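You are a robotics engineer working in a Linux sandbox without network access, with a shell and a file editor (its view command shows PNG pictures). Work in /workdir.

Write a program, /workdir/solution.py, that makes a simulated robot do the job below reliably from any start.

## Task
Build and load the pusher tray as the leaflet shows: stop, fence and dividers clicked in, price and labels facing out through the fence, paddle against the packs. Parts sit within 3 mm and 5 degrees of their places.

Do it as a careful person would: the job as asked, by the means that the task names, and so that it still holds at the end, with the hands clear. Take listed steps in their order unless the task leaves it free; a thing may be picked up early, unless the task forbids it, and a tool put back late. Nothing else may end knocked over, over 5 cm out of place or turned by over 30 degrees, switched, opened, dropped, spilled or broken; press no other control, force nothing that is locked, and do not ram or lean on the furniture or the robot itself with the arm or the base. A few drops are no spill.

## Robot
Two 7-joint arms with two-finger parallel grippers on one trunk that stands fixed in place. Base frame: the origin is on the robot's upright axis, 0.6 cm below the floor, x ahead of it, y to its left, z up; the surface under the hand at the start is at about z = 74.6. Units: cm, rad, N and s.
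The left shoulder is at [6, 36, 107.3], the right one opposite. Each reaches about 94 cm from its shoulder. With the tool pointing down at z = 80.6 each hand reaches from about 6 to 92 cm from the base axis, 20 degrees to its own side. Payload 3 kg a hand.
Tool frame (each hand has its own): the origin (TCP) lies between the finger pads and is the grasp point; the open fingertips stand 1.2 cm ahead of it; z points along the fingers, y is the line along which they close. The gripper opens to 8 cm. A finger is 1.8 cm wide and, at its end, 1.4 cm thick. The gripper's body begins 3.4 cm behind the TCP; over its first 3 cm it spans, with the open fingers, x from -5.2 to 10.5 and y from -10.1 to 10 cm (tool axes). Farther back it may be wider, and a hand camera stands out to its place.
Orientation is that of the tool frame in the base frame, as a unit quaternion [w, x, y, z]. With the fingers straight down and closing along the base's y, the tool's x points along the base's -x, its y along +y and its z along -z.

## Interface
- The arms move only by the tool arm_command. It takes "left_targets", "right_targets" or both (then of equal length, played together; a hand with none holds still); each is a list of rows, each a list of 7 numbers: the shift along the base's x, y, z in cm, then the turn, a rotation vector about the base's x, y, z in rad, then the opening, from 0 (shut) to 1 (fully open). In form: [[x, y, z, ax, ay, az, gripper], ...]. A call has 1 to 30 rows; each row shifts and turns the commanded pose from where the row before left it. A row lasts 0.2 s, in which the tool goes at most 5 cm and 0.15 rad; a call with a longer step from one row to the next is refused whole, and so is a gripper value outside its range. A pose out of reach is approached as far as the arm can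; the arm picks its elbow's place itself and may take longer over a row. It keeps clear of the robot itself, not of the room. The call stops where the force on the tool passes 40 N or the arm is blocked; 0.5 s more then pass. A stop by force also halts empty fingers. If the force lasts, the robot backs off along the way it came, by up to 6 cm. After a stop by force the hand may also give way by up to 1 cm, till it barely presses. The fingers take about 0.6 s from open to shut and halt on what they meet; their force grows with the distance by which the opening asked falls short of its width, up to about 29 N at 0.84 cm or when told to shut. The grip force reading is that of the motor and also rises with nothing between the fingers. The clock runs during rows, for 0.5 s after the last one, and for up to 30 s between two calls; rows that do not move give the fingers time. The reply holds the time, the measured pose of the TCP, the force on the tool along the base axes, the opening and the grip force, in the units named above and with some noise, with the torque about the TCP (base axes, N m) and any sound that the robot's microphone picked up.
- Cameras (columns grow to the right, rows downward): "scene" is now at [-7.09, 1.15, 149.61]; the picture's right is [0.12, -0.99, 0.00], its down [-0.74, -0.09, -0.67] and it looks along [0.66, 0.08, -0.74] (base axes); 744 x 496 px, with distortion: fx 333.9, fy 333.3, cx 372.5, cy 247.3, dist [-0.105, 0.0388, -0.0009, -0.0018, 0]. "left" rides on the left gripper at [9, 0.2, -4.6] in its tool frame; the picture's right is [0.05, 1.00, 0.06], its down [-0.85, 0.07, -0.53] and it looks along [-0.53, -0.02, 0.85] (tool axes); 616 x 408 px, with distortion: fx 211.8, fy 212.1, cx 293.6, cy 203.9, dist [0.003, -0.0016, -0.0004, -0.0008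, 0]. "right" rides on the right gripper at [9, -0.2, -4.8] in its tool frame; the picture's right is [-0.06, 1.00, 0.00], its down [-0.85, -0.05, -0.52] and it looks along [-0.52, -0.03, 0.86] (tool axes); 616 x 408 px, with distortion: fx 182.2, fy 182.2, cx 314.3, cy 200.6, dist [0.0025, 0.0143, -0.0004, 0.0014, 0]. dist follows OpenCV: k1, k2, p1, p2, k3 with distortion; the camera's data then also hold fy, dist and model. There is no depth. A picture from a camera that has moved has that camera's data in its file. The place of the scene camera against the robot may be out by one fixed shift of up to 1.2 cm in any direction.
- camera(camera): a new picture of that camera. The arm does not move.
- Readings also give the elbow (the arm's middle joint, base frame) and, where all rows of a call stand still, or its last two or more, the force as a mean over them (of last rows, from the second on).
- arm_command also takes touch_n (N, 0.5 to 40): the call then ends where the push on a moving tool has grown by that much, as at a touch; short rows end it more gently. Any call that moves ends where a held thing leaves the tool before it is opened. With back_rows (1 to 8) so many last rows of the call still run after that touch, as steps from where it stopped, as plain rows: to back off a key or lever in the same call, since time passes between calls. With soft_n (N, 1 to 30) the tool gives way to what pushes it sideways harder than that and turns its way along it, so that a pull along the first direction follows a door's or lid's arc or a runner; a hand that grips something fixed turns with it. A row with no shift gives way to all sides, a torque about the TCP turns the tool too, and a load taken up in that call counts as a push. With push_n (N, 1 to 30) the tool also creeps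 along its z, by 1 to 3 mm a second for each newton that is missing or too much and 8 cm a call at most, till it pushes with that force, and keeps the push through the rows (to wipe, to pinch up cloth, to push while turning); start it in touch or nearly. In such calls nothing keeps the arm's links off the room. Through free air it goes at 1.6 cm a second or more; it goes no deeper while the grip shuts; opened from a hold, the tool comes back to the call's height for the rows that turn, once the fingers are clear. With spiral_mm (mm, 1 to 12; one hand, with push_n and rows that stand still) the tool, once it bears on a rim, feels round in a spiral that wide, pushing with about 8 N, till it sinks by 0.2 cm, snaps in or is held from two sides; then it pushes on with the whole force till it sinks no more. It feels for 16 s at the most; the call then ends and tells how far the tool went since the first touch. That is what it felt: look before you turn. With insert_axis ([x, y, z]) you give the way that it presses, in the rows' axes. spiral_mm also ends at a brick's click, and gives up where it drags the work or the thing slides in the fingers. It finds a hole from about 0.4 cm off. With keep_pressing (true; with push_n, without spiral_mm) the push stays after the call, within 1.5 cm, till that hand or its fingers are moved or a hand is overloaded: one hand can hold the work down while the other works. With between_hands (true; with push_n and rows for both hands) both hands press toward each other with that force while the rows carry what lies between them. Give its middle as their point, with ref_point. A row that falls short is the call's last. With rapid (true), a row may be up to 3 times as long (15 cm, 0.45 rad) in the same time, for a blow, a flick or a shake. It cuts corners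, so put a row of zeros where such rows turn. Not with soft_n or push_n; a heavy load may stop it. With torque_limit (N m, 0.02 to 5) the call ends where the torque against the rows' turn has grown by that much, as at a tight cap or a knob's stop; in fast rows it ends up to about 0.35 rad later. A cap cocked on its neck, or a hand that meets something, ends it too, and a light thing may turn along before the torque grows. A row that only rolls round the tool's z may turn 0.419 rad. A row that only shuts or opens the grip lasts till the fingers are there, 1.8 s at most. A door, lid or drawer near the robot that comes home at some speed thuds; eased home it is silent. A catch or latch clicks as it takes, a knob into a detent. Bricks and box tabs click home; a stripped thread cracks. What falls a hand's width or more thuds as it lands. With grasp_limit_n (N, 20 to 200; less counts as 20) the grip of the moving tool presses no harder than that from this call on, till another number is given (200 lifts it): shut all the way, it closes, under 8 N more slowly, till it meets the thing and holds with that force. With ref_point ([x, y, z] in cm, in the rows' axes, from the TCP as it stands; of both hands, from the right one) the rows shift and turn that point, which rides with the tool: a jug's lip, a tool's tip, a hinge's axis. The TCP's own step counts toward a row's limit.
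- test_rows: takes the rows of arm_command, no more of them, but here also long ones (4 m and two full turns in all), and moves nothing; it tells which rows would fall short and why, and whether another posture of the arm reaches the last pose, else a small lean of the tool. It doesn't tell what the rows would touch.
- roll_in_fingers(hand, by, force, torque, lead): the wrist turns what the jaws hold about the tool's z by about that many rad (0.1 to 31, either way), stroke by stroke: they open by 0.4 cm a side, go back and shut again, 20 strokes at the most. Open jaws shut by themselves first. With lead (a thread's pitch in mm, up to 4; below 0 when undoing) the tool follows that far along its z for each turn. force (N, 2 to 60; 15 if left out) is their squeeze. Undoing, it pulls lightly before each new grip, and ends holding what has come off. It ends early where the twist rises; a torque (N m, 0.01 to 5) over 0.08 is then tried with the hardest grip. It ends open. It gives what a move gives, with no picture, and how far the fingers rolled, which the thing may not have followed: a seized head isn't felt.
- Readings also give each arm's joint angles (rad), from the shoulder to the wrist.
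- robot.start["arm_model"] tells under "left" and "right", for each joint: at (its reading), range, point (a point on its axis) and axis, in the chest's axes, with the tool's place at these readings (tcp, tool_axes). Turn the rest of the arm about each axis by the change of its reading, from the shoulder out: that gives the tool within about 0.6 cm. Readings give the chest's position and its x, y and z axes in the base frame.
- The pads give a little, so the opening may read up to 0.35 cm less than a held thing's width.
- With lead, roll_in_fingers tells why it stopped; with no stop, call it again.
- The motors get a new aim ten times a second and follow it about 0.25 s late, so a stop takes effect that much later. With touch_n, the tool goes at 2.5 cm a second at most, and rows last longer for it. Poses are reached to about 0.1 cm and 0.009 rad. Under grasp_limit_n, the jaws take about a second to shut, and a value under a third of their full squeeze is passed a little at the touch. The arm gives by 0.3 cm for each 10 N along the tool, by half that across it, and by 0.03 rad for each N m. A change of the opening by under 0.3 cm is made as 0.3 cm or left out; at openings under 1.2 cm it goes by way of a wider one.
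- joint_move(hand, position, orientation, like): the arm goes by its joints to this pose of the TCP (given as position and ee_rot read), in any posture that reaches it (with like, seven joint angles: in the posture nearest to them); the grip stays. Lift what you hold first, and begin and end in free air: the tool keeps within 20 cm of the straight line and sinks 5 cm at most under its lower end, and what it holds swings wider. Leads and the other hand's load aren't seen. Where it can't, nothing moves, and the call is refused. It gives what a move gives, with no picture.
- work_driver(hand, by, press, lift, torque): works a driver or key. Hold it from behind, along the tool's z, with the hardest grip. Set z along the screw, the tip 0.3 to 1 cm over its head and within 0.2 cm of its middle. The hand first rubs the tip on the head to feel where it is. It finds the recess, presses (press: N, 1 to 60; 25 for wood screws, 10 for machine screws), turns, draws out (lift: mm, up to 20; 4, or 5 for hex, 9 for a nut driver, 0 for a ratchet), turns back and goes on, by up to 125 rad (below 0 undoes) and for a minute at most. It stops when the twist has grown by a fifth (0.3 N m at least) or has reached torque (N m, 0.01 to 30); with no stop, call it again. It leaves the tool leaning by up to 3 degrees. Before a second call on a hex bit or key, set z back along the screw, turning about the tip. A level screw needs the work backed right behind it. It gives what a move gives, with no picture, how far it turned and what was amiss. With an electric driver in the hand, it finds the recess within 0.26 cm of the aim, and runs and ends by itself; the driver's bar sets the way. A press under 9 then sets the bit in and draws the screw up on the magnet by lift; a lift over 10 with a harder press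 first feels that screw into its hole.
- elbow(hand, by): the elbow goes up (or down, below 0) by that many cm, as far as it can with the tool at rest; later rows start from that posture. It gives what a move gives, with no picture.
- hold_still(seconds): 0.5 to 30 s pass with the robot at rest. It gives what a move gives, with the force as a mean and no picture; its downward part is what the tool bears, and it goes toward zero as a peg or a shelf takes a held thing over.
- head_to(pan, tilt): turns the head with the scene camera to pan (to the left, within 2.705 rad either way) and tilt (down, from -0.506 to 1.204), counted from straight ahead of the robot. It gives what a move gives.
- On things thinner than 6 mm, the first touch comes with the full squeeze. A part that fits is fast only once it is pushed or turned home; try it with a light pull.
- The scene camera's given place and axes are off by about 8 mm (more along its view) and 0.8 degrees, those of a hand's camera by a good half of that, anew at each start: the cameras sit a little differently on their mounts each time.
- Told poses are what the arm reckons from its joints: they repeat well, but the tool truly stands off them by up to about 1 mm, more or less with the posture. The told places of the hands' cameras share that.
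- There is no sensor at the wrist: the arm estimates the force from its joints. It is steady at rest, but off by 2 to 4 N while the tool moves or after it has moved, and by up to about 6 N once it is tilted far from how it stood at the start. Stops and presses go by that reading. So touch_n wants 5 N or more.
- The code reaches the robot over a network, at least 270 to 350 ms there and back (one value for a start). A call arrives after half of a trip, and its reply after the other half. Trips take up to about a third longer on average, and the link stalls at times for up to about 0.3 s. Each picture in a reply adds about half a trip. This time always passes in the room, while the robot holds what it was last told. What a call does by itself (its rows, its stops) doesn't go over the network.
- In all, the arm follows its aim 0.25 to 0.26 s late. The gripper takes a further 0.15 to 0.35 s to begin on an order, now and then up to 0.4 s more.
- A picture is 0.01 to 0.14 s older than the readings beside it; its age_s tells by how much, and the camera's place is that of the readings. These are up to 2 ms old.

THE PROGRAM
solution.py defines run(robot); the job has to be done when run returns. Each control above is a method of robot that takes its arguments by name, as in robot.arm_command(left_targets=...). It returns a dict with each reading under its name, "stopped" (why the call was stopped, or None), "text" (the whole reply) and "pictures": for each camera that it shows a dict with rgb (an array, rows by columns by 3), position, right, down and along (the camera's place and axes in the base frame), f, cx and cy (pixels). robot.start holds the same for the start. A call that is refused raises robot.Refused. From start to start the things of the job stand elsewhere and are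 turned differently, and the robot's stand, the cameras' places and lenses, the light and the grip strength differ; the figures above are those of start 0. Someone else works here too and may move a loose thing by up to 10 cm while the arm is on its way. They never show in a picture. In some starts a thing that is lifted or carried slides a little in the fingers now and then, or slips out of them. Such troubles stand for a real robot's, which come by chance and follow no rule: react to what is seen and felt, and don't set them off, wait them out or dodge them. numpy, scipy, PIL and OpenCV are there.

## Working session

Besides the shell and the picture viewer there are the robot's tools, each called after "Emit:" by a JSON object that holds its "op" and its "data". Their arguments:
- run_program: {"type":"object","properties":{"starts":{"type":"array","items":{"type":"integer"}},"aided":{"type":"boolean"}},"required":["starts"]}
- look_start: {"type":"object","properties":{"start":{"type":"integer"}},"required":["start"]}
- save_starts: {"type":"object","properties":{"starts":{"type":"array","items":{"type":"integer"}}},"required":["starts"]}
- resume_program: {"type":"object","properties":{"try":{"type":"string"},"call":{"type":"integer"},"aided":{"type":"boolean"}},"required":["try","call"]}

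Start 0 reads:
time: 0.0
left_position: [48.18, 20.25, 101.37]
left_ee_rot: [0.0, 0.001, 1.0, 0.0]
left_wrist_force: [0.0, 0.0, 0.0]
left_ft_torque: [0.0, 0.0, 0.0]
left_width: 7.99
left_grip_force: 0.1
left_joint angles: [0.23, -0.22, 0.124, 2.471, 0.035, 0.888, 0.328]
left_elbow: [6.89, 34.69, 139.89]
right_position: [57.21, -26.91, 103.89]
right_ee_rot: [0.0, 0.0, 1.0, 0.0]
right_wrist_force: [0.0, 0.0, 0.0]
right_ft_torque: [0.0, 0.0, 0.0]
right_width: 7.99
right_grip_force: 0.0
right_joint angles: [0.094, -0.045, 0.082, 2.211, 0.005, 0.976, 0.173]
right_elbow: [12.68, -34.69, 139.2]
chest position: [-0.01, -0.0, 107.29]
chest axes: [[1.0, -0.0005, 0.0], [0.0005, 1.0, 0.0], [0.0, 0.0, 1.0]]
head pan, tilt: [0.122, 0.838]
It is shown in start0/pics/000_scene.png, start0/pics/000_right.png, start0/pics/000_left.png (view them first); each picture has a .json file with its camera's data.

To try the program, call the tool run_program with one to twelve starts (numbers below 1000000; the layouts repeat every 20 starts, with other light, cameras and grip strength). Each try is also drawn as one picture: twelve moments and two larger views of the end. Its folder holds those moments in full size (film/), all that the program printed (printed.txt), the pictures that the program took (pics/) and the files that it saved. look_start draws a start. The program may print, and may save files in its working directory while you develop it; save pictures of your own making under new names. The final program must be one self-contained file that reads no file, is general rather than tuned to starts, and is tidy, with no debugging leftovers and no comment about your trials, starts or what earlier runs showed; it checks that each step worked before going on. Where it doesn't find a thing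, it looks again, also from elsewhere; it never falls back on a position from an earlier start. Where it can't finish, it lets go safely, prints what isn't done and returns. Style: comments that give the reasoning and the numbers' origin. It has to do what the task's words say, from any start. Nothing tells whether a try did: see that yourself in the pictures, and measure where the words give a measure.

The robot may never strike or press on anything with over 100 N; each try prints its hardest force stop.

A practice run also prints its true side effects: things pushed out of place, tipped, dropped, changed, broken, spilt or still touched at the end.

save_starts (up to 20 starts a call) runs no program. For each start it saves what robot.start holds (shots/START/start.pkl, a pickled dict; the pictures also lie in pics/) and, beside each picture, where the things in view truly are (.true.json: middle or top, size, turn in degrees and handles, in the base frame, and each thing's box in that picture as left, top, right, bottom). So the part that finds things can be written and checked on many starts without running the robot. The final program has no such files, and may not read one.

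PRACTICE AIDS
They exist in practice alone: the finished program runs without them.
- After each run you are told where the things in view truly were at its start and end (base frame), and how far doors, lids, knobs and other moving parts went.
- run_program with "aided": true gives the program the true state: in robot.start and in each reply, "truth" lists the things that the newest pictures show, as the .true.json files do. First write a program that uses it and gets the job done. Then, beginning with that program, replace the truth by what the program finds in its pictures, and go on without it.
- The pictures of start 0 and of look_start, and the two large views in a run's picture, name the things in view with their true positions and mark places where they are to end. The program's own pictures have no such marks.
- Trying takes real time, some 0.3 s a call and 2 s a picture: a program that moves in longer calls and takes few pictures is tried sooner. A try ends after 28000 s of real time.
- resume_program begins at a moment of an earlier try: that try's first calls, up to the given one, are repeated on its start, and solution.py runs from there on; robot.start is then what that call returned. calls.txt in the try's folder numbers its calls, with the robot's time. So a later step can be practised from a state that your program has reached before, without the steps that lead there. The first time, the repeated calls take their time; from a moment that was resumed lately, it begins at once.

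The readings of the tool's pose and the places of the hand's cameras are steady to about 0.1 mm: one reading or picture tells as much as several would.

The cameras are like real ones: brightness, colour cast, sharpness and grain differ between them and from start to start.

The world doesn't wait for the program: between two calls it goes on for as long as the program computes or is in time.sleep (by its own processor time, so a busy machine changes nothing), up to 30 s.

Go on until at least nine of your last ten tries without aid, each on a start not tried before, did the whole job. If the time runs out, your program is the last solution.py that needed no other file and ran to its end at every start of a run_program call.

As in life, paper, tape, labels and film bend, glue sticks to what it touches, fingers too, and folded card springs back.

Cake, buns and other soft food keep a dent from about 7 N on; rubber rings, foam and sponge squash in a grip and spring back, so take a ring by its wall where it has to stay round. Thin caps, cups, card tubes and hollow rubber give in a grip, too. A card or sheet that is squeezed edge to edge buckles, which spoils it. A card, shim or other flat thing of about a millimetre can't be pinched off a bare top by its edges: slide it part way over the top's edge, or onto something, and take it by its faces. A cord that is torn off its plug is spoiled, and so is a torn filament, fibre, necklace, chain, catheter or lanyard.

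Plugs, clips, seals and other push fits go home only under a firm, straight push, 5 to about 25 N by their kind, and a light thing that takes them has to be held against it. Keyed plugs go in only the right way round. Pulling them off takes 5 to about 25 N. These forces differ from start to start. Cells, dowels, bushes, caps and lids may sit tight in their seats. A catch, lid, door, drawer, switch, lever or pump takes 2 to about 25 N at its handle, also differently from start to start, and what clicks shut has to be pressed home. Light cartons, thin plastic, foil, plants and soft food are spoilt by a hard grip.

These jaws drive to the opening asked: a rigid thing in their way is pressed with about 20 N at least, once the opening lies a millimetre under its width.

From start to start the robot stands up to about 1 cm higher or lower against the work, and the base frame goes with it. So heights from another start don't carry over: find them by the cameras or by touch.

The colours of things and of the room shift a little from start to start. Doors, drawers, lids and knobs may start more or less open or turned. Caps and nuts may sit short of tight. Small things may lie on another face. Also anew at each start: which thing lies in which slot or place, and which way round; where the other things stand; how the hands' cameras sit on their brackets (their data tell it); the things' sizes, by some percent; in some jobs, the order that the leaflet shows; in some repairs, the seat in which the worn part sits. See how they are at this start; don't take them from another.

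```bash
cd /workdir && ls -laR . | head -50 && cat start0/pics/*.json; nproc; python3 -c "import cv2, numpy, scipy; print(cv2.__version__, numpy.__version__, scipy.__version__)"
```

```text
.:
total 16
drwxr-xr-x  4 agent agent 4096 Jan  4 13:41 .
drwxr-xr-x 22 root  root  4096 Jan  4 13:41 ..
drwxr-xr-x  2 agent agent 4096 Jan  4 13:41 pics
drwxr-xr-x  3 agent agent 4096 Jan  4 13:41 start0

./pics:
total 8
drwxr-xr-x 2 agent agent 4096 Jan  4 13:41 .
drwxr-xr-x 4 agent agent 4096 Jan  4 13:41 ..

./start0:
total 12
drwxr-xr-x 3 agent agent 4096 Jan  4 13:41 .
drwxr-xr-x 4 agent agent 4096 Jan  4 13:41 ..
drwxr-xr-x 2 agent agent 4096 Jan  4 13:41 pics

./start0/pics:
total 1192
drwxr-xr-x 2 agent agent   4096 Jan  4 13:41 .
drwxr-xr-x 3 agent agent   4096 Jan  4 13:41 ..
-rw-r--r-- 1 agent agent    276 Jan  1  1970 000_left.json
-rw-r--r-- 1 agent agent 305007 Jan  1  1970 000_left.png
-rw-r--r-- 1 agent agent    273 Jan  1  1970 000_right.json
-rw-r--r-- 1 agent agent 374157 Jan  1  1970 000_right.png
-rw-r--r-- 1 agent agent    274 Jan  1  1970 000_scene.json
-rw-r--r-- 1 agent agent 515213 Jan  1  1970 000_scene.png
{"position": [39.06, 20.46, 106.04], "right": [-0.0497, 0.9971, -0.0581], "down": [0.8474, 0.0729, 0.5261], "along": [0.5287, -0.023, -0.8484], "f": 211.8, "cx": 293.6, "cy": 203.9, "fy": 212.1, "dist": [0.003, -0.0016, -0.0004, -0.0008, 0], "model": "radial", "age_s": 0.028}{"position": [48.11, -27.11, 108.6], "right": [0.063, 0.9981, 0.0011], "down": [0.8531, -0.0544, 0.5189], "along": [0.518, -0.0318, -0.8549], "f": 182.2, "cx": 314.3, "cy": 200.6, "fy": 182.2, "dist": [0.0025, 0.0143, -0.0004, 0.0014, 0], "model": "radial", "age_s": 0.019}{"position": [-7.09, 1.15, 149.61], "right": [0.1218, -0.9926, 0.0], "down": [-0.7379, -0.0905, -0.6688], "along":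 [0.6639, 0.0814, -0.7434], "f": 333.9, "cx": 372.5, "cy": 247.3, "fy": 333.3, "dist": [-0.105, 0.0388, -0.0009, -0.0018, 0], "model": "radial", "age_s": 0.024}2
4.12.0 2.3.5 1.16.1
```

View /workdir/start0/pics/000_scene.png

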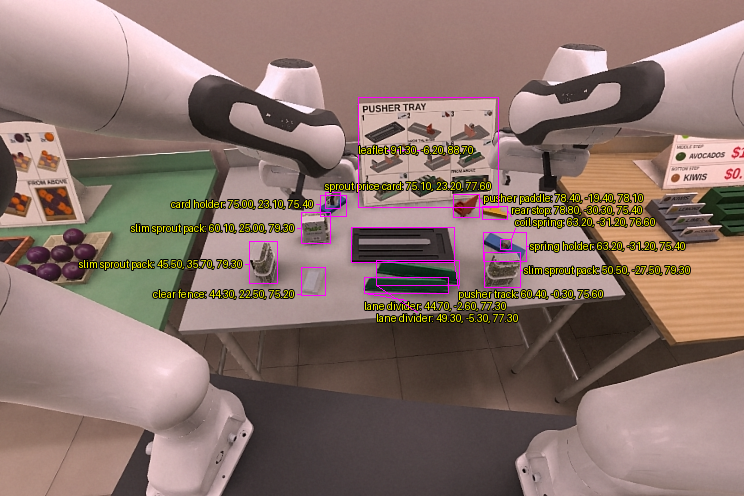

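View /workdir/start0/pics/000_right.png

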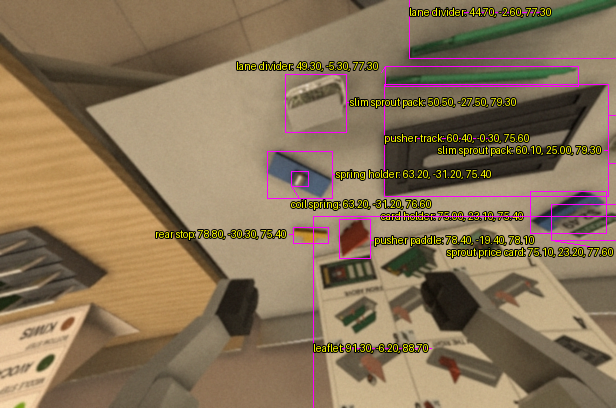

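View /workdir/start0/pics/000_left.png

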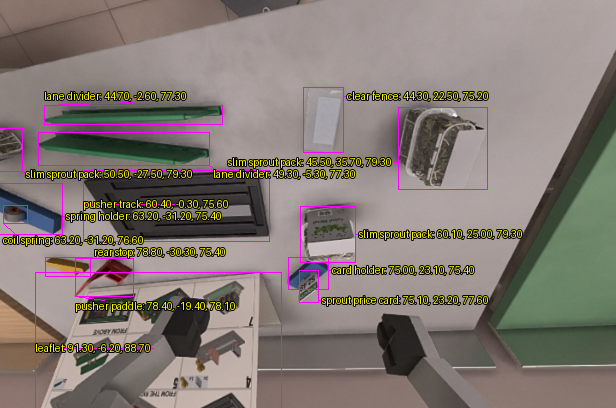

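Emit:
{"op": "save_starts", "data": {"starts": [0,1,2,3,4,5,6,7,8,9,10,11,12,13,14,15,16,17,18,19]}}

```text
shots/0: start.pkl, pics/000_scene.true.json, pics/000_right.true.json, pics/000_left.true.json
shots/1: start.pkl, pics/000_scene.true.json, pics/000_right.true.json, pics/000_left.true.json
shots/2: start.pkl, pics/000_scene.true.json, pics/000_right.true.json, pics/000_left.true.json
shots/3: start.pkl, pics/000_scene.true.json, pics/000_right.true.json, pics/000_left.true.json
shots/4: start.pkl, pics/000_scene.true.json, pics/000_right.true.json, pics/000_left.true.json
shots/5: start.pkl, pics/000_scene.true.json, pics/000_right.true.json, pics/000_left.true.json
shots/6: start.pkl, pics/000_scene.true.json, pics/000_right.true.json, pics/000_left.true.json
shots/7: start.pkl, pics/000_scene.true.json, pics/000_right.true.json, pics/000_left.true.json
shots/8: start.pkl, pics/000_scene.true.json, pics/000_right.true.json, pics/000_left.true.json
shots/9: start.pkl, pics/000_scene.true.json, pics/000_right.true.json, pics/000_left.true.json
shots/10: start.pkl, pics/000_scene.true.json, pics/000_right.true.json, pics/000_left.true.json
shots/11: start.pkl, pics/000_scene.true.json, pics/000_right.true.json, pics/000_left.true.json
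shots/12: start.pkl, pics/000_scene.true.json, pics/000_right.true.json, pics/000_left.true.json
shots/13: start.pkl, pics/000_scene.true.json, pics/000_right.true.json, pics/000_left.true.json
shots/14: start.pkl, pics/000_scene.true.json, pics/000_right.true.json, pics/000_left.true.json
shots/15: start.pkl, pics/000_scene.true.json, pics/000_right.true.json, pics/000_left.true.json
shots/16: start.pkl, pics/000_scene.true.json, pics/000_right.true.json, pics/000_left.true.json
shots/17: start.pkl, pics/000_scene.true.json, pics/000_right.true.json, pics/000_left.true.json
shots/18: start.pkl, pics/000_scene.true.json, pics/000_right.true.json, pics/000_left.true.json
shots/19: start.pkl, pics/000_scene.true.json, pics/000_right.true.json, pics/000_left.true.json
```

```bash
cd /workdir && ls -R shots/0; cat shots/0/pics/000_scene.true.json; python3 -c "
import pickle
d=pickle.load(open('shots/0/start.pkl','rb'))
for k,v in d.items():
    if k=='pictures':
        for c,p in v.items():
            print(c,{a:(b if a!='rgb' else b.shape) for a,b in p.items()})
    else: print(k,repr(v))
"
```

```text
shots/0:
pics
start.pkl

shots/0/pics:
000_left.json
000_left.png
000_left.true.json
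000_right.json
000_right.png
000_right.true.json
000_scene.json
000_scene.png
000_scene.true.json
{"time_s": 0.0, "things": [{"name": "pusher track", "centre": [60.4, -0.3, 75.6], "size": [29.5, 13.0, 1.9], "yaw": -83.0, "tilt": 0, "foot_top_z": [74.6, 76.5], "box": [351, 227, 454, 262]}, {"name": "pusher paddle", "centre": [78.4, -19.4, 78.1], "size": [4.9, 7.1, 7.1], "yaw": 46.0, "tilt": 0, "foot_top_z": [74.6, 81.7], "box": [453, 194, 479, 217]}, {"name": "coil spring", "centre": [63.2, -31.2, 76.6], "size": [2.6, 2.5, 2.0], "yaw": 59.0, "tilt": 90, "foot_top_z": [75.3, 77.8], "box": [500, 239, 511, 249]}, {"name": "sprout price card", "centre": [75.1, 23.2, 77.6], "size": [5.9, 0.2, 5.3], "yaw": -34.0, "tilt": 3, "foot_top_z": [75.0, 80.3], "box": [325, 192, 340, 208]}, {"name": "slim sprout pack", "centre": [50.5, -27.5, 79.3], "size": [8.3, 4.5, 9.3], "yaw": 103.0, "tilt": 0, "foot_top_z": [74.6, 83.9], "box": [484, 252, 520, 287]}, {"name": "slim sprout pack", "centre": [60.1, 25.0, 79.3], "size": [8.3, 4.5, 9.3], "yaw": -77.0, "tilt": 0, "foot_top_z": [74.6, 83.9], "box": [301, 212, 330, 243]}, {"name": "slim sprout pack", "centre": [45.5, 35.7, 79.3], "size": [8.3, 4.5, 9.3], "yaw": -173.0, "tilt": 0, "foot_top_z": [74.6, 83.9], "box": [249, 241, 277, 283]}, {"name": "rear stop", "centre": [78.8, -30.3, 75.4], "size": [1.6, 7.9, 3.3], "yaw": -10.0, "tilt": 90, "foot_top_z": [74.6, 76.2], "box": [482, 206, 507, 219]}, {"name": "clear fence", "centre": [44.3, 22.5, 75.2], "size": [1.2, 7.9, 4.3], "yaw": -92.0, "tilt": 90, "foot_top_z": [74.6, 75.8], "box": [301, 267, 325, 295]}, {"name": "lane divider", "centre": [44.7, -2.6, 77.3], "size": [22.6, 1.2, 5.3], "yaw": -85.0, "tilt": 0, "foot_top_z": [74.6, 79.9], "box": [364, 277, 448, 293]}, {"name": "lane divider",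 "centre": [49.3, -5.3, 77.3], "size": [22.6, 1.2, 5.3], "yaw": -93.0, "tilt": 0, "foot_top_z": [74.6, 79.9], "box": [376, 260, 459, 285]}, {"name": "spring holder", "centre": [63.2, -31.2, 75.4], "size": [11.8, 4.3, 1.6], "yaw": -121.0, "tilt": 0, "foot_top_z": [74.6, 76.2], "box": [483, 232, 526, 261]}, {"name": "card holder", "centre": [75.0, 23.1, 75.4], "size": [8.8, 3.9, 1.6], "yaw": -34.0, "tilt": 0, "foot_top_z": [74.6, 76.2], "box": [320, 195, 346, 216]}, {"name": "leaflet", "centre": [91.3, -6.2, 88.7], "size": [44.5, 20.4, 28.1], "yaw": -76.0, "tilt": 0, "foot_top_z": [74.6, 102.7], "box": [358, 97, 498, 207]}]}stopped None
text 'time: 0.0\nleft_position: [48.18, 20.25, 101.37]\nleft_ee_rot: [0.0, 0.001, 1.0, 0.0]\nleft_wrist_force: [0.0, 0.0, 0.0]\nleft_ft_torque: [0.0, 0.0, 0.0]\nleft_width: 7.99\nleft_grip_force: 0.1\nleft_joint angles: [0.23, -0.22, 0.124, 2.471, 0.035, 0.888, 0.328]\nleft_elbow: [6.89, 34.69, 139.89]\nright_position: [57.21, -26.91, 103.89]\nright_ee_rot: [0.0, 0.0, 1.0, 0.0]\nright_wrist_force: [0.0, 0.0, 0.0]\nright_ft_torque: [0.0, 0.0, 0.0]\nright_width: 7.99\nright_grip_force: 0.0\nright_joint angles: [0.094, -0.045, 0.082, 2.211, 0.005, 0.976, 0.173]\nright_elbow: [12.68, -34.69, 139.2]\nchest position: [-0.01, -0.0, 107.29]\nchest axes: [[1.0, -0.0005, 0.0], [0.0005, 1.0, 0.0], [0.0, 0.0, 1.0]]\nhead pan, tilt: [0.122, 0.838]'
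time 0.0
left_position [48.18, 20.25, 101.37]
left_ee_rot [0.0, 0.001, 1.0, 0.0]
left_wrist_force [0.0, 0.0, 0.0]
left_ft_torque [0.0, 0.0, 0.0]
left_width 7.99
left_grip_force 0.1
left_joint angles [0.23, -0.22, 0.124, 2.471, 0.035, 0.888, 0.328]
left_elbow [6.89, 34.69, 139.89]
right_position [57.21, -26.91, 103.89]
right_ee_rot [0.0, 0.0, 1.0, 0.0]
right_wrist_force [0.0, 0.0, 0.0]
right_ft_torque [0.0, 0.0, 0.0]
right_width 7.99
right_grip_force 0.0
right_joint angles [0.094, -0.045, 0.082, 2.211, 0.005, 0.976, 0.173]
right_elbow [12.68, -34.69, 139.2]
chest position [-0.01, -0.0, 107.29]
chest axes [[1.0, -0.0005, 0.0], [0.0005, 1.0, 0.0], [0.0, 0.0, 1.0]]
head pan, tilt [0.122, 0.838]
scene {'position': array([ -7.09,   1.15, 149.61]), 'right': array([ 0.1218, -0.9926,  0.    ]), 'down': array([-0.7379, -0.0905, -0.6688]), 'along': array([ 0.6639,  0.0814, -0.7434]), 'f': 333.9, 'cx': 372.5, 'cy': 247.3, 'fy': 333.3, 'dist': array([-0.105 ,  0.0388, -0.0009, -0.0018,  0.    ]), 'model': 'radial', 'age_s': 0.024, 'rgb': (496, 744, 3)}
right {'position': array([ 48.11, -27.11, 108.6 ]), 'right': array([0.063 , 0.9981, 0.0011]), 'down': array([ 0.8531, -0.0544,  0.5189]), 'along': array([ 0.518 , -0.0318, -0.8549]), 'f': 182.2, 'cx': 314.3, 'cy': 200.6, 'fy': 182.2, 'dist': array([ 0.0025,  0.0143, -0.0004,  0.0014,  0.    ]), 'model': 'radial', 'age_s': 0.019, 'rgb': (408, 616, 3)}
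left {'position': array([ 39.06,  20.46, 106.04]), 'right': array([-0.0497,  0.9971, -0.0581]), 'down': array([0.8474, 0.0729, 0.5261]), 'along': array([ 0.5287, -0.023 , -0.8484]), 'f': 211.8, 'cx': 293.6, 'cy': 203.9, 'fy': 212.1, 'dist': array([ 0.003 , -0.0016, -0.0004, -0.0008,  0.    ]), 'model': 'radial', 'age_s': 0.028, 'rgb': (408, 616, 3)}
arm_model {'left': {'at': [0.23056, -0.21904, 0.12444, 2.47208, 0.03526, 0.88767, 0.32777], 'range': [[-2.86234, 2.86234], [-1.72788, 1.72788], [-2.86234, 2.86234], [0.10472, 3.03687], [-2.86234, 2.86234], [-0.57596, 3.12414], [-3.64774, 2.07694]], 'point': [[6.0, 36.0, 0.0], [6.0, 36.0, 0.0], [-0.69, 37.57, 30.84], [6.86, 34.75, 32.62], [39.86, 23.13, 14.77], [39.86, 23.13, 14.77], [48.18, 20.28, 4.06]], 'axis': [[0.0, 0.0, -1.0], [0.2285, 0.9735, 0.0], [0.2116, -0.0497, -0.9761], [0.3448, 0.9383, 0.027], [-0.7335, 0.2514, 0.6315], [0.3239, 0.9461, -0.0004], [0.0004, 0.0003, 1.0]], 'slides': [False, False, False, False, False, False, False], 'tcp': [48.17, 20.28, -5.94], 'tool_axes': [[-1.0, 0.002, 0.0004], [0.002, 1.0, -0.0003], [-0.0004, -0.0003, -1.0]]}, 'right': {'at': [0.09407, -0.04555, 0.08133, 2.21063, 0.00454, 0.97651, 0.17296], 'range': [[-2.86234, 2.86234], [-1.72788, 1.72788], [-2.86234, 2.86234], [0.10472, 3.03687], [-2.86234, 2.86234], [-0.57596, 3.12414], [-3.64774, 2.07694]], 'point': [[6.0, -36.0, 0.0], [6.0, -36.0, 0.0], [4.57, -36.14, 31.57], [12.68, -34.7, 31.94], [48.57, -28.4, 17.28], [48.57, -28.4, 17.28], [57.24, -26.88, 6.58]], 'axis': [[0.0, 0.0, 1.0], [-0.0939, 0.9956, 0.0], [-0.0454, -0.0043, 0.999], [-0.1744, 0.9847, -0.0037], [0.8162, 0.1424, -0.5599], [-0.1719, 0.9851, 0.0], [0.0001, 0.0, -1.0]], 'slides': [False, False, False, False, False, False, False], 'tcp': [57.24, -26.88, -3.42], 'tool_axes':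 [[-1.0, 0.0002, -0.0001], [0.0002, 1.0, 0.0], [0.0001, 0.0, -1.0]]}}
```

```bash
cd /workdir && python3 -c "
import json,pickle
for s in range(20):
    T={}
    L=[]
    for c in ['scene','left','right']:
        for t in json.load(open(f'shots/{s}/pics/000_{c}.true.json'))['things']:
            k=(t['name'],tuple(t['centre']))
            if k not in T: T[k]=t
    d=pickle.load(open(f'shots/{s}/start.pkl','rb'))
    print('---',s,d['left_position'],d['right_position'],d['head pan, tilt'],[(c,p['rgb'].shape[:2],p['f']) for c,p in d['pictures'].items()])
    for t in T.values():
        print('  ',t['name'],t['centre'],t['size'],t['yaw'],t['tilt'],t['foot_top_z'],{k:v for k,v in t.items() if k not in ('name','centre','size','yaw','tilt','foot_top_z','box')} or '')
" > all_truth.txt; head -130 all_truth.txt
```

```text
--- 0 [48.18, 20.25, 101.37] [57.21, -26.91, 103.89] [0.122, 0.838] [('scene', (496, 744), 333.9), ('right', (408, 616), 182.2), ('left', (408, 616), 211.8)]
   pusher track [60.4, -0.3, 75.6] [29.5, 13.0, 1.9] -83.0 0 [74.6, 76.5] 
   pusher paddle [78.4, -19.4, 78.1] [4.9, 7.1, 7.1] 46.0 0 [74.6, 81.7] 
   coil spring [63.2, -31.2, 76.6] [2.6, 2.5, 2.0] 59.0 90 [75.3, 77.8] 
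   sprout price card [75.1, 23.2, 77.6] [5.9, 0.2, 5.3] -34.0 3 [75.0, 80.3] 
   slim sprout pack [50.5, -27.5, 79.3] [8.3, 4.5, 9.3] 103.0 0 [74.6, 83.9] 
   slim sprout pack [60.1, 25.0, 79.3] [8.3, 4.5, 9.3] -77.0 0 [74.6, 83.9] 
   slim sprout pack [45.5, 35.7, 79.3] [8.3, 4.5, 9.3] -173.0 0 [74.6, 83.9] 
   rear stop [78.8, -30.3, 75.4] [1.6, 7.9, 3.3] -10.0 90 [74.6, 76.2] 
   clear fence [44.3, 22.5, 75.2] [1.2, 7.9, 4.3] -92.0 90 [74.6, 75.8] 
   lane divider [44.7, -2.6, 77.3] [22.6, 1.2, 5.3] -85.0 0 [74.6, 79.9] 
   lane divider [49.3, -5.3, 77.3] [22.6, 1.2, 5.3] -93.0 0 [74.6, 79.9] 
   spring holder [63.2, -31.2, 75.4] [11.8, 4.3, 1.6] -121.0 0 [74.6, 76.2] 
   card holder [75.0, 23.1, 75.4] [8.8, 3.9, 1.6] -34.0 0 [74.6, 76.2] 
   leaflet [91.3, -6.2, 88.7] [44.5, 20.4, 28.1] -76.0 0 [74.6, 102.7] 
--- 1 [57.23, 30.56, 101.13] [60.66, -28.0, 98.01] [0.127, 0.986] [('scene', (496, 744), 403.0), ('right', (408, 616), 195.9), ('left', (408, 616), 229.8)]
   pusher track [44.3, -5.5, 74.1] [29.2, 12.9, 1.9] -81.0 0 [73.2, 75.1] 
   pusher paddle [63.8, -25.8, 76.7] [4.9, 7.0, 7.0] -41.0 0 [73.1, 80.2] 
   coil spring [41.6, -30.0, 75.1] [2.5, 2.5, 2.0] 99.0 90 [73.8, 76.4] 
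   sprout price card [44.5, 21.4, 76.2] [5.8, 0.2, 5.3] -74.0 3 [73.5, 78.8] 
   slim sprout pack [56.7, 20.3, 77.8] [8.3, 4.5, 9.3] 26.0 0 [73.1, 82.4] 
   slim sprout pack [27.0, -22.2, 77.8] [8.3, 4.5, 9.3] -92.0 0 [73.1, 82.4] 
   slim sprout pack [54.1, 33.5, 77.8] [8.3, 4.5, 9.3] -99.0 0 [73.1, 82.4] 
   rear stop [52.4, -30.6, 73.9] [1.6, 7.8, 3.3] 73.0 90 [73.1, 74.7] 
   clear fence [38.5, 20.0, 73.7] [1.2, 7.8, 4.3] 10.0 90 [73.1, 74.3] 
   lane divider [27.5, -4.1, 75.8] [22.4, 1.2, 5.3] -95.0 0 [73.1, 78.4] 
   lane divider [32.4, -12.5, 75.8] [22.4, 1.2, 5.3] -88.0 0 [73.1, 78.4] 
   spring holder [41.6, -30.0, 73.9] [11.7, 4.3, 1.6] -81.0 0 [73.1, 74.7] 
   card holder [44.4, 21.3, 73.9] [8.8, 3.9, 1.6] -74.0 0 [73.1, 74.7] 
   leaflet [74.7, 6.3, 85.7] [39.8, 18.3, 25.1] -97.0 0 [73.1, 98.3] 
--- 2 [65.52, 11.62, 100.66] [51.93, -46.13, 102.8] [-0.072, 0.883] [('scene', (496, 744), 309.8), ('right', (408, 616), 215.3), ('left', (408, 616), 223.4)]
   pusher track [55.9, -15.9, 74.5] [29.4, 12.9, 1.9] -109.0 0 [73.5, 75.4] 
   pusher paddle [74.0, 26.7, 77.0] [4.9, 7.1, 7.1] -111.0 0 [73.5, 80.6] 
   coil spring [48.8, -38.5, 75.5] [2.5, 2.5, 2.0] 89.0 90 [74.2, 76.7] 
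   sprout price card [58.8, -38.3, 76.6] [5.9, 0.2, 5.3] 76.0 3 [73.9, 79.2] 
   slim sprout pack [71.8, 5.0, 78.2] [8.3, 4.5, 9.3] 64.0 0 [73.5, 82.8] 
   slim sprout pack [54.7, 7.2, 78.2] [8.3, 4.5, 9.3] -51.0 0 [73.5, 82.8] 
   slim sprout pack [34.6, -30.9, 78.2] [8.3, 4.5, 9.3] 78.0 0 [73.5, 82.8] 
   rear stop [64.3, -46.1, 74.3] [1.6, 7.8, 3.3] 111.0 90 [73.5, 75.1] 
   clear fence [44.5, 6.9, 74.1] [1.2, 7.8, 4.3] -59.0 90 [73.5, 74.7] 
   lane divider [37.0, -12.0, 76.2] [22.5, 1.2, 5.3] -86.0 0 [73.5, 78.8] 
   lane divider [43.4, -15.5, 76.2] [22.5, 1.2, 5.3] -108.0 0 [73.5, 78.8] 
   spring holder [48.8, -38.5, 74.3] [11.8, 4.3, 1.6] -91.0 0 [73.5, 75.1] 
   card holder [58.9, -38.4, 74.3] [8.8, 3.9, 1.6] 76.0 0 [73.5, 75.1] 
   leaflet [84.7, -22.9, 87.6] [44.4, 20.4, 28.1] -96.0 0 [73.5, 101.6] 
--- 3 [58.12, 22.87, 106.72] [51.13, -24.23, 99.39] [0.019, 0.803] [('scene', (496, 744), 340.8), ('right', (408, 616), 214.5), ('left', (408, 616), 164.6)]
   pusher track [72.9, -3.4, 75.6] [32.1, 14.1, 2.1] 102.0 0 [74.6, 76.7] 
   pusher paddle [83.4, -32.8, 78.4] [5.3, 7.7, 7.7] 178.0 0 [74.6, 82.3] 
   coil spring [62.7, -25.3, 76.7] [2.8, 2.8, 2.1] -81.0 90 [75.3, 78.1] 
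   sprout price card [79.2, 40.5, 77.9] [6.4, 0.2, 5.8] 66.0 3 [75.0, 80.8] 
   slim sprout pack [79.9, 24.1, 79.7] [9.1, 4.9, 10.2] -103.0 0 [74.6, 84.8] 
   slim sprout pack [70.6, 23.8, 79.7] [9.1, 4.9, 10.2] 140.0 0 [74.6, 84.8] 
   slim sprout pack [53.2, -30.7, 79.7] [9.1, 4.9, 10.2] -132.0 0 [74.6, 84.8] 
   rear stop [63.5, -39.6, 75.5] [1.7, 8.6, 3.6] -93.0 90 [74.6, 76.3] 
   clear fence [56.6, 22.9, 75.2] [1.3, 8.6, 4.7] -40.0 90 [74.6, 75.9] 
   lane divider [48.9, 7.1, 77.5] [24.6, 1.3, 5.8] -88.0 0 [74.6, 80.4] 
   lane divider [55.2, -4.2, 77.5] [24.6, 1.3, 5.8] -90.0 0 [74.6, 80.4] 
   spring holder [62.7, -25.3, 75.5] [12.8, 4.7, 1.7] -82.0 0 [74.6, 76.3] 
   card holder [79.4, 40.4, 75.5] [9.6, 4.3, 1.7] 66.0 0 [74.6, 76.3] 
--- 4 [65.05, 25.56, 104.11] [52.94, -24.11, 101.72] [-0.098, 0.894] [('scene', (496, 744), 348.7), ('right', (408, 616), 267.9), ('left', (408, 616), 197.0)]
   pusher track [57.0, -1.7, 75.8] [32.2, 14.2, 2.1] -113.0 0 [74.7, 76.8] 
   pusher paddle [69.8, 35.4, 78.6] [5.4, 7.7, 7.7] 55.0 0 [74.7, 82.5] 
   coil spring [48.3, -28.0, 76.9] [2.8, 2.8, 2.2] 88.0 90 [75.5, 78.3] 
   sprout price card [37.5, -23.7, 78.1] [6.4, 0.2, 5.8] -110.0 3 [75.2, 81.0] 
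   slim sprout pack [74.9, 21.2, 79.8] [9.1, 4.9, 10.2] 179.0 0 [74.7, 85.0] 
   slim sprout pack [55.4, 23.2, 79.8] [9.1, 4.9, 10.2] -138.0 0 [74.7, 85.0] 
   slim sprout pack [62.1, -24.8, 79.8] [9.1, 4.9, 10.2] -67.0 0 [74.7, 85.0] 
   rear stop [48.2, -40.6, 75.6] [1.7, 8.6, 3.7] -165.0 90 [74.7, 76.5] 
   clear fence [41.3, 28.2, 75.4] [1.3, 8.6, 4.7] 120.0 90 [74.7, 76.0] 
   lane divider [36.8, 3.3, 77.6] [24.7, 1.3, 5.8] -94.0 0 [74.7, 80.5] 
   lane divider [43.7, 4.1, 77.6] [24.7, 1.3, 5.8] -96.0 0 [74.7, 80.5] 
   spring holder [48.3, -28.0, 75.6] [12.9, 4.7, 1.7] -92.0 0 [74.7, 76.5] 
   card holder [37.4, -23.7, 75.6] [9.7, 4.3, 1.7] -110.0 0 [74.7, 76.5] 
   leaflet [81.3, -9.0, 88.6] [44.0, 20.2, 27.8] -92.0 0 [74.7, 102.5] 
--- 5 [61.77, 31.42, 107.14] [48.44, -23.14, 108.05] [-0.094, 0.864] [('scene', (496, 744), 326.6), ('right', (408, 616), 181.0), ('left', (408, 616), 198.1)]
   pusher track [66.4, -9.7, 74.3] [30.5, 13.4, 2.0] -75.0 0 [73.3, 75.3] 
   pusher paddle [69.6, -30.8, 76.9] [5.1, 7.3, 7.3] -145.0 0 [73.3, 80.6] 
   coil spring [62.9, -35.7, 75.3] [2.6, 2.6, 2.0] 103.0 90 [74.0, 76.6] 
   sprout price card [55.4, 25.0, 76.4] [6.1, 0.2, 5.5] 28.0 3 [73.7, 79.2] 
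   slim sprout pack [57.1, 14.2, 78.1] [8.6, 4.7, 9.7] 128.0 0 [73.3, 82.9] 
   slim sprout pack [49.9, -35.4, 78.1] [8.6, 4.7, 9.7] 121.0 0 [73.3, 82.9] 
   slim sprout pack [55.8, 35.0, 78.1] [8.6, 4.7, 9.7] -124.0 0 [73.3, 82.9] 
   rear stop [81.0, -44.0, 74.1] [1.6, 8.1, 3.5] 157.0 90 [73.3, 74.9] 
   clear fence [42.1, 16.5, 73.9] [1.2, 8.1, 4.5] -79.0 90 [73.3, 74.5] 
   lane divider [45.7, -10.5, 76.0] [23.4, 1.2, 5.5] -86.0 0 [73.3, 78.8] 
   lane divider [54.0, -4.1, 76.0] [23.4, 1.2, 5.5] -80.0 0 [73.3, 78.8] 
   card holder [55.4, 24.9, 74.1] [9.2, 4.1, 1.6] 28.0 0 [73.3, 74.9] 
   spring holder [62.9, -35.7, 74.1] [12.2, 4.5, 1.6] -80.0 0 [73.3, 74.9] 
--- 6 [59.71, 33.68, 104.56] [58.19, -20.41, 98.49] [0.084, 0.922] [('scene', (496, 744), 423.5), ('right', (408, 616), 190.9), ('left', (408, 616), 196.2)]
   pusher track [56.0, 1.2, 75.1] [32.0, 14.1, 2.1] -81.0 0 [74.1, 76.1] 
   pusher paddle [59.6, -26.7, 77.9] [5.3, 7.7, 7.7] 53.0 0 [74.0, 81.7] 
   coil spring [45.4, -30.8, 76.2] [2.8, 2.8, 2.1] 90.0 90 [74.8, 77.6] 
   sprout price card [52.7, 25.9, 77.4] [6.4, 0.2, 5.8] -92.0 3 [74.5, 80.2] 
   slim sprout pack [60.3, 24.8, 79.1] [9.1, 4.9, 10.1] 93.0 0 [74.0, 84.2] 
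   slim sprout pack [34.5, -29.5, 79.1] [9.1, 4.9, 10.1] -90.0 0 [74.0, 84.2] 
   slim sprout pack [53.0, 39.8, 79.1] [9.1, 4.9, 10.1] -60.0 0 [74.0, 84.2] 
   rear stop [59.2, -36.0, 74.9] [1.7, 8.5, 3.6] 40.0 90 [74.0, 75.8] 
   clear fence [36.3, 19.7, 74.7] [1.3, 8.5, 4.7] 153.0 90 [74.1, 75.3] 
   lane divider [37.0, -9.1, 76.9] [24.6, 1.3, 5.8] -95.0 0 [74.0, 79.8] 
   lane divider [43.7, -0.3, 76.9] [24.6, 1.3, 5.8] -85.0 0 [74.0, 79.8] 
   spring holder [45.4, -30.8, 74.9] [12.8, 4.7, 1.7] -90.0 0 [74.0, 75.8] 
   card holder [52.5, 25.9, 74.9] [9.6, 4.3, 1.7] -92.0 0 [74.1, 75.8] 
   leaflet [81.0, 5.5, 87.1] [41.4, 19.0, 26.1] -93.0 0 [74.0, 100.2] 
--- 7 [50.94, 15.05, 100.48] [54.94, -26.93, 100.7] [-0.005, 0.935] [('scene', (496, 744), 330.7), ('right', (408, 616), 190.3), ('left', (408, 616), 238.9)]
   pusher track [48.0, -9.2, 74.1] [30.9, 13.6, 2.0] -93.0 0 [73.1, 75.1] 
   pusher paddle [51.7, -31.0, 76.8] [5.2, 7.4, 7.4] 113.0 0 [73.1, 80.6] 
   coil spring [40.5, -34.7, 75.2] [2.7, 2.7, 2.1] 95.0 90 [73.9, 76.5] 
   sprout price card [33.4, -34.8, 76.3] [6.2, 0.2, 5.6] -68.0 3 [73.5, 79.1] 
   slim sprout pack [55.5, 12.9, 78.0] [8.8, 4.7, 9.8] 0.0 0 [73.1, 82.9] 
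   slim sprout pack [49.0, 22.0, 78.0] [8.8, 4.7, 9.8] 23.0 0 [73.1, 82.9] 
   slim sprout pack [57.9, 34.4, 78.0] [8.8, 4.7, 9.8] -110.0 0 [73.1, 82.9] 
   rear stop [32.6, 16.7, 74.0] [1.6, 8.2, 3.5] -120.0 90 [73.1, 74.8] 
   clear fence [60.3, -40.1, 73.7] [1.2, 8.2, 4.5] 97.0 90 [73.1, 74.4] 
   lane divider [28.0, -13.9, 75.9] [23.7, 1.2, 5.6] -91.0 0 [73.1, 78.7] 
   lane divider [32.4, -4.5, 75.9] [23.7, 1.2, 5.6] -92.0 0 [73.1, 78.7] 
   spring holder [40.5, -34.7, 74.0] [12.4, 4.5, 1.6] -85.0 0 [73.1, 74.8] 
   leaflet [71.5, -5.4, 85.5] [39.3, 18.0, 24.8] -92.0 0 [73.1, 98.0] 
   card holder [33.2, -34.8, 74.0] [9.3, 4.1, 1.6] -68.0 0 [73.1, 74.8] 
--- 8 [46.93, 21.33, 103.35] [56.74, -17.49, 105.73] [-0.042, 0.916] [('scene', (496, 744), 397.3), ('right', (408, 616), 189.7), ('left', (408, 616), 203.9)]
   pusher track [51.4, 3.5, 74.0] [28.1, 12.3, 1.8] -93.0 0 [73.1, 74.9] 
   pusher paddle [60.3, -15.4, 76.4] [4.7, 6.7, 6.7] -35.0 0 [73.0, 79.8] 
   coil spring [50.5, -25.3, 74.9] [2.4, 2.4, 1.9] 88.0 90 [73.7, 76.1] 
   sprout price card [39.4, -25.3, 75.9] [5.6, 0.2, 5.1] -120.0 3 [73.4, 78.5] 
   slim sprout pack [74.4, 28.4, 77.5] [8.0, 4.3, 8.9] 124.0 0 [73.0, 81.9] 
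   slim sprout pack [53.6, 25.0, 77.5] [8.0, 4.3, 8.9] 88.0 0 [73.0, 81.9] 
   slim sprout pack [60.0, 40.9, 77.5] [8.0, 4.3, 8.9] 44.0 0 [73.0, 81.9] 
   rear stop [38.9, 28.1, 73.8] [1.5, 7.5, 3.2] 40.0 90 [73.0, 74.5] 
   clear fence [58.1, -42.2, 73.6] [1.1, 7.5, 4.1] 41.0 90 [73.0, 74.2] 
   lane divider [34.5, 5.6, 75.6] [21.5, 1.1, 5.1] -101.0 0 [73.0, 78.1] 
   lane divider [39.8, 1.1, 75.6] [21.5, 1.1, 5.1] -83.0 0 [73.0, 78.1] 
```

```bash
cd /workdir && mkdir -p tmp && python3 -c "
import cv2,numpy as np
ims=[cv2.resize(cv2.imread(f'shots/{s}/pics/000_scene.png')[60:360,150:650],None,fx=1.3,fy=1.3,interpolation=cv2.INTER_CUBIC) for s in range(9)]
cv2.imwrite('tmp/m.png',np.vstack([np.hstack(ims[i*3:i*3+3]) for i in range(3)]))
"
```

```text
(no output)
```

View /workdir/tmp/m.png

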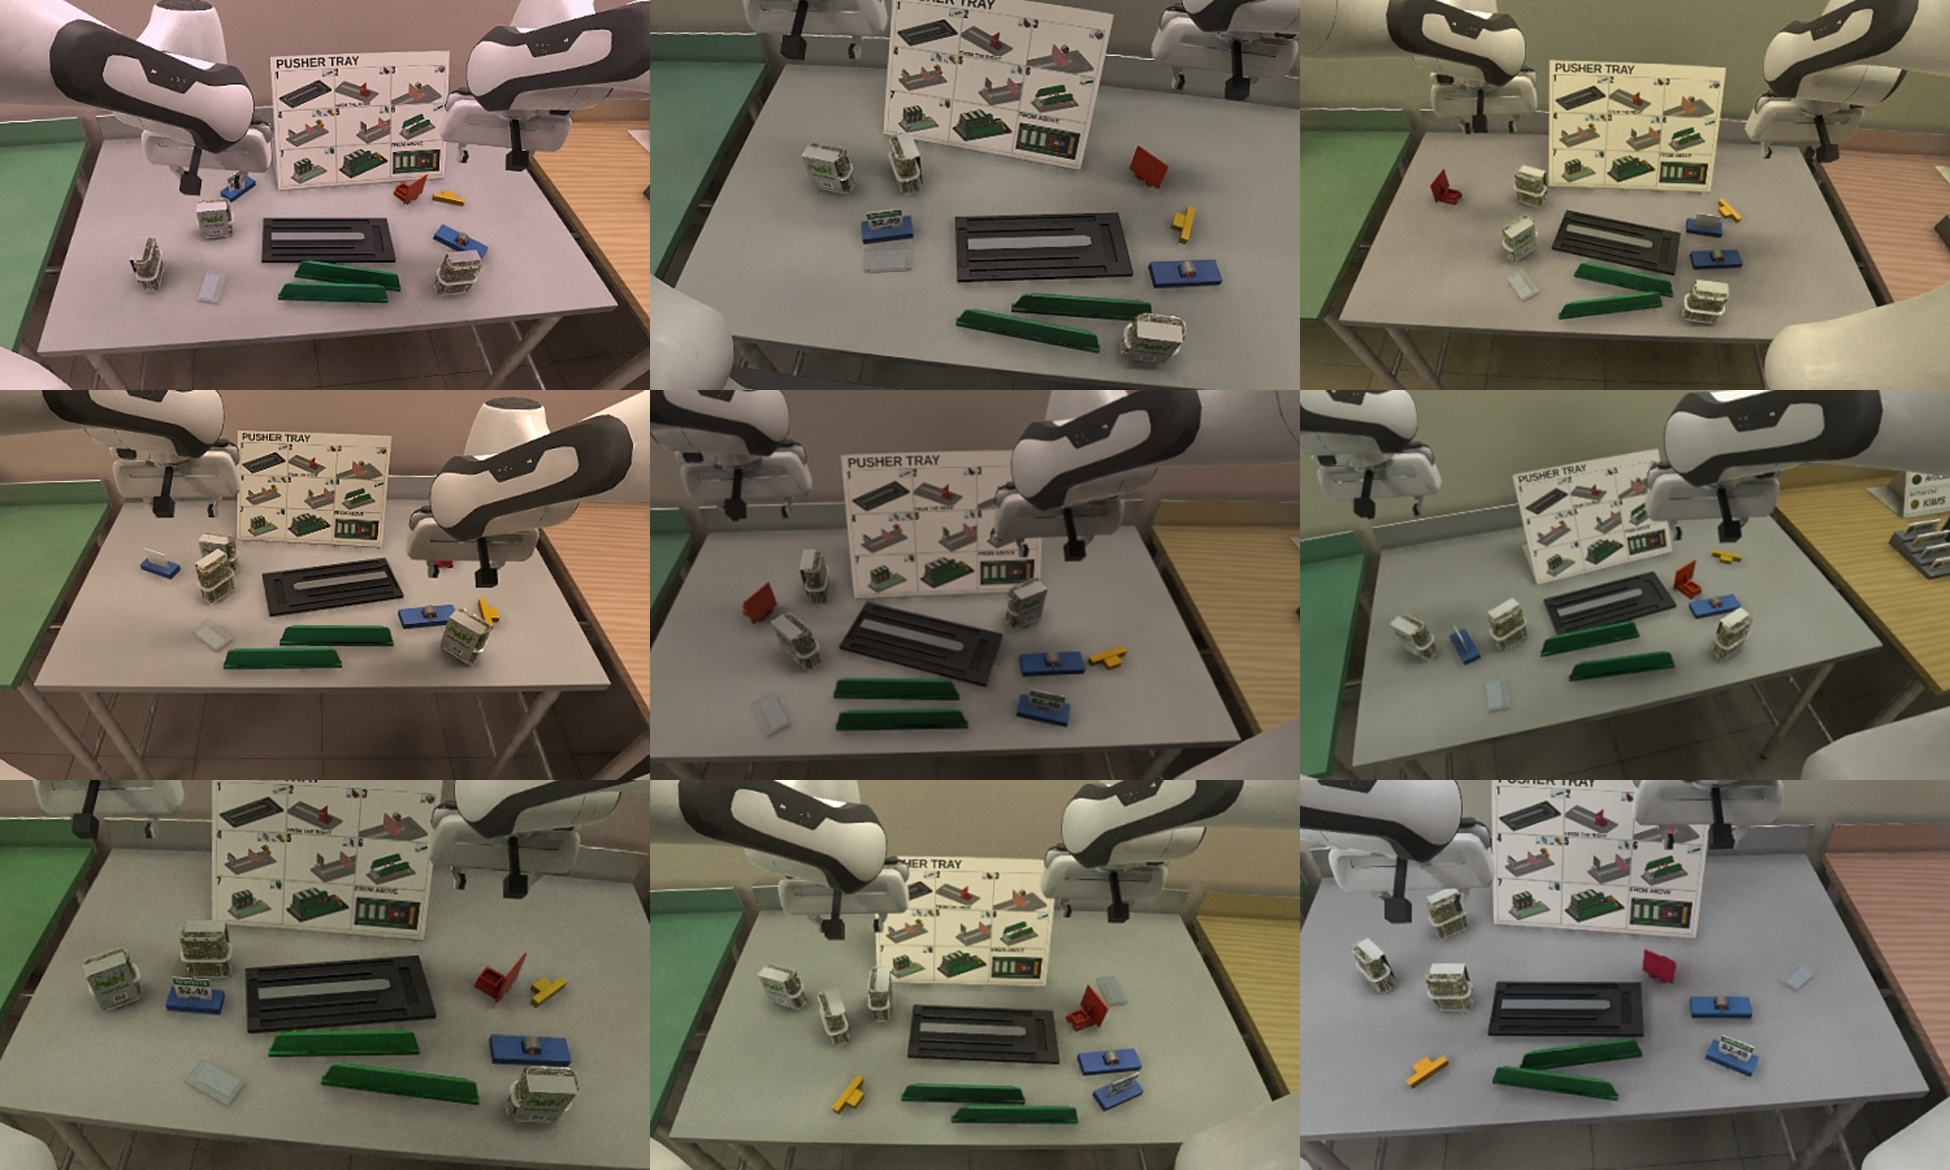

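```bash
cd /workdir && python3 -c "
import json,pickle
ab={'pusher track':'TR','pusher paddle':'PAD','coil spring':'SPR','sprout price card':'CARD','slim sprout pack':'PK','rear stop':'STOP','clear fence':'FEN','lane divider':'DIV','leaflet':'LF'}
for s in range(20):
    T={}
    for c in ['scene','left','right']:
        for t in json.load(open(f'shots/{s}/pics/000_{c}.true.json'))['things']:
            k=(t['name'],tuple(t['centre']))
            if k not in T: T[k]=t
    tr=[t for t in T.values() if t['name']=='pusher track'][0]
    print(s,'L',tr['size'][0],'z',tr['foot_top_z'][0],' '.join('%s(%.0f,%.0f,%d)'%(ab.get(t['name'],t['name']),t['centre'][0],t['centre'][1],t['yaw']) for t in T.values() if 'holder' not in t['name']))
"
python3 -c "
import cv2,numpy as np
ims=[cv2.resize(cv2.imread(f'shots/{s}/pics/000_scene.png')[60:400,130:630],None,fx=1.3,fy=1.3,interpolation=cv2.INTER_CUBIC) for s in list(range(9,20))+[0]]
cv2.imwrite('tmp/m.png',np.vstack([np.hstack(ims[i*3:i*3+3]) for i in range(4)]))
"
```

```text
0 L 29.5 z 74.6 TR(60,-0,-83) PAD(78,-19,46) SPR(63,-31,59) CARD(75,23,-34) PK(50,-28,103) PK(60,25,-77) PK(46,36,-173) STOP(79,-30,-10) FEN(44,22,-92) DIV(45,-3,-85) DIV(49,-5,-93) LF(91,-6,-76)
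1 L 29.2 z 73.2 TR(44,-6,-81) PAD(64,-26,-41) SPR(42,-30,99) CARD(44,21,-74) PK(57,20,26) PK(27,-22,-92) PK(54,34,-99) STOP(52,-31,73) FEN(38,20,10) DIV(28,-4,-95) DIV(32,-12,-88) LF(75,6,-97)
2 L 29.4 z 73.5 TR(56,-16,-109) PAD(74,27,-111) SPR(49,-38,89) CARD(59,-38,76) PK(72,5,64) PK(55,7,-51) PK(35,-31,78) STOP(64,-46,111) FEN(44,7,-59) DIV(37,-12,-86) DIV(43,-16,-108) LF(85,-23,-96)
3 L 32.1 z 74.6 TR(73,-3,102) PAD(83,-33,178) SPR(63,-25,-81) CARD(79,40,66) PK(80,24,-103) PK(71,24,140) PK(53,-31,-132) STOP(64,-40,-93) FEN(57,23,-40) DIV(49,7,-88) DIV(55,-4,-90)
4 L 32.2 z 74.7 TR(57,-2,-113) PAD(70,35,55) SPR(48,-28,88) CARD(38,-24,-110) PK(75,21,179) PK(55,23,-138) PK(62,-25,-67) STOP(48,-41,-165) FEN(41,28,120) DIV(37,3,-94) DIV(44,4,-96) LF(81,-9,-92)
5 L 30.5 z 73.3 TR(66,-10,-75) PAD(70,-31,-145) SPR(63,-36,103) CARD(55,25,28) PK(57,14,128) PK(50,-35,121) PK(56,35,-124) STOP(81,-44,157) FEN(42,16,-79) DIV(46,-10,-86) DIV(54,-4,-80)
6 L 32.0 z 74.1 TR(56,1,-81) PAD(60,-27,53) SPR(45,-31,90) CARD(53,26,-92) PK(60,25,93) PK(34,-30,-90) PK(53,40,-60) STOP(59,-36,40) FEN(36,20,153) DIV(37,-9,-95) DIV(44,-0,-85) LF(81,6,-93)
7 L 30.9 z 73.1 TR(48,-9,-93) PAD(52,-31,113) SPR(40,-35,95) CARD(33,-35,-68) PK(56,13,0) PK(49,22,23) PK(58,34,-110) STOP(33,17,-120) FEN(60,-40,97) DIV(28,-14,-91) DIV(32,-4,-92) LF(72,-5,-92)
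8 L 28.1 z 73.1 TR(51,4,-93) PAD(60,-15,-35) SPR(50,-25,88) CARD(39,-25,-120) PK(74,28,124) PK(54,25,88) PK(60,41,44) STOP(39,28,40) FEN(58,-42,41) DIV(34,6,-101) DIV(40,1,-83) LF(82,-3,-98)
9 L 31.8 z 73.4 TR(56,6,80) PAD(33,-15,-15) SPR(44,-22,60) CARD(63,41,17) PK(80,28,-164) PK(66,28,-90) PK(57,-22,-48) STOP(46,33,-156) FEN(54,-35,-131) DIV(36,15,-99) DIV(43,11,-103) LF(79,-7,-100)
10 L 28.6 z 74.5 TR(64,8,-86) PAD(77,27,5) SPR(63,-25,84) CARD(63,34,-137) PK(73,-17,-135) PK(56,46,-133) PK(55,-19,-65) STOP(74,-37,-112) FEN(47,23,100) DIV(50,-3,-97) DIV(55,3,-89)
11 L 31.2 z 73.5 TR(64,-1,-101) PAD(36,-26,-13) SPR(48,-29,83) CARD(61,-26,109) PK(81,19,-140) PK(54,28,115) PK(72,27,-111) STOP(59,-41,-169) FEN(51,10,-13) DIV(41,4,-98) DIV(46,-11,-105) LF(88,-14,-111)
12 L 29.6 z 74.7 TR(54,-18,-91) PAD(59,-43,-164) SPR(48,-45,80) CARD(83,9,171) PK(60,3,95) PK(40,-34,82) PK(59,16,125) STOP(42,11,-160) FEN(55,-56,-158) DIV(36,-12,-87) DIV(40,-10,-84) LF(80,-24,-101)
13 L 28.3 z 74.0 TR(52,-7,-71) PAD(61,29,-15) SPR(44,-32,70) CARD(65,21,26) PK(35,-38,-91) PK(54,14,-53) PK(64,-39,-97) STOP(44,22,-109) FEN(42,-46,84) DIV(33,-4,-95) DIV(39,-14,-81) LF(80,-16,-102)
14 L 31.2 z 74.7 TR(61,4,-94) PAD(66,32,-5) SPR(52,-30,69) CARD(91,25,69) PK(40,-22,-85) PK(67,-27,-31) PK(60,46,-16) STOP(51,33,-141) FEN(59,-36,-72) DIV(44,5,-104) DIV(48,-2,-98) LF(87,-13,-103)
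15 L 31.9 z 74.1 TR(52,8,-82) PAD(61,32,-137) SPR(46,-20,94) CARD(36,-20,-75) PK(61,-19,-105) PK(35,42,-23) PK(60,49,-78) STOP(45,-35,-54) FEN(44,29,-55) DIV(32,6,-72) DIV(38,-0,-88) LF(76,4,-84)
16 L 29.8 z 74.9 TR(62,-1,-62) PAD(49,-31,31) SPR(64,-36,94) CARD(62,22,-9) PK(80,-25,19) PK(52,26,-80) PK(64,46,-139) STOP(42,24,-57) FEN(76,-36,-37) DIV(47,-13,-90) DIV(53,-7,-76) LF(85,8,-76)
17 L 28.7 z 74.1 TR(73,-13,76) PAD(87,17,-80) SPR(59,-35,48) CARD(50,-30,-79) PK(66,-42,-143) PK(73,12,-96) PK(78,35,133) STOP(54,-58,-96) FEN(62,9,-21) DIV(53,-12,-93) DIV(59,-10,-83) LF(97,-19,-104)
18 L 30.1 z 74.7 TR(76,-11,79) PAD(73,-30,-110) SPR(60,-37,-132) CARD(81,21,-34) PK(54,-30,-104) PK(71,9,16) PK(79,33,0) STOP(69,24,115) FEN(71,-43,62) DIV(66,-9,-110) DIV(54,-4,-113) LF(95,-24,-109)
19 L 31.6 z 74.0 TR(62,-7,-84) PAD(63,-41,99) SPR(48,-33,106) CARD(54,26,-94) PK(70,15,-103) PK(58,16,-3) PK(40,-28,-88) STOP(43,17,123) FEN(40,-44,79) DIV(36,-8,-91) DIV(48,-11,-86)
```

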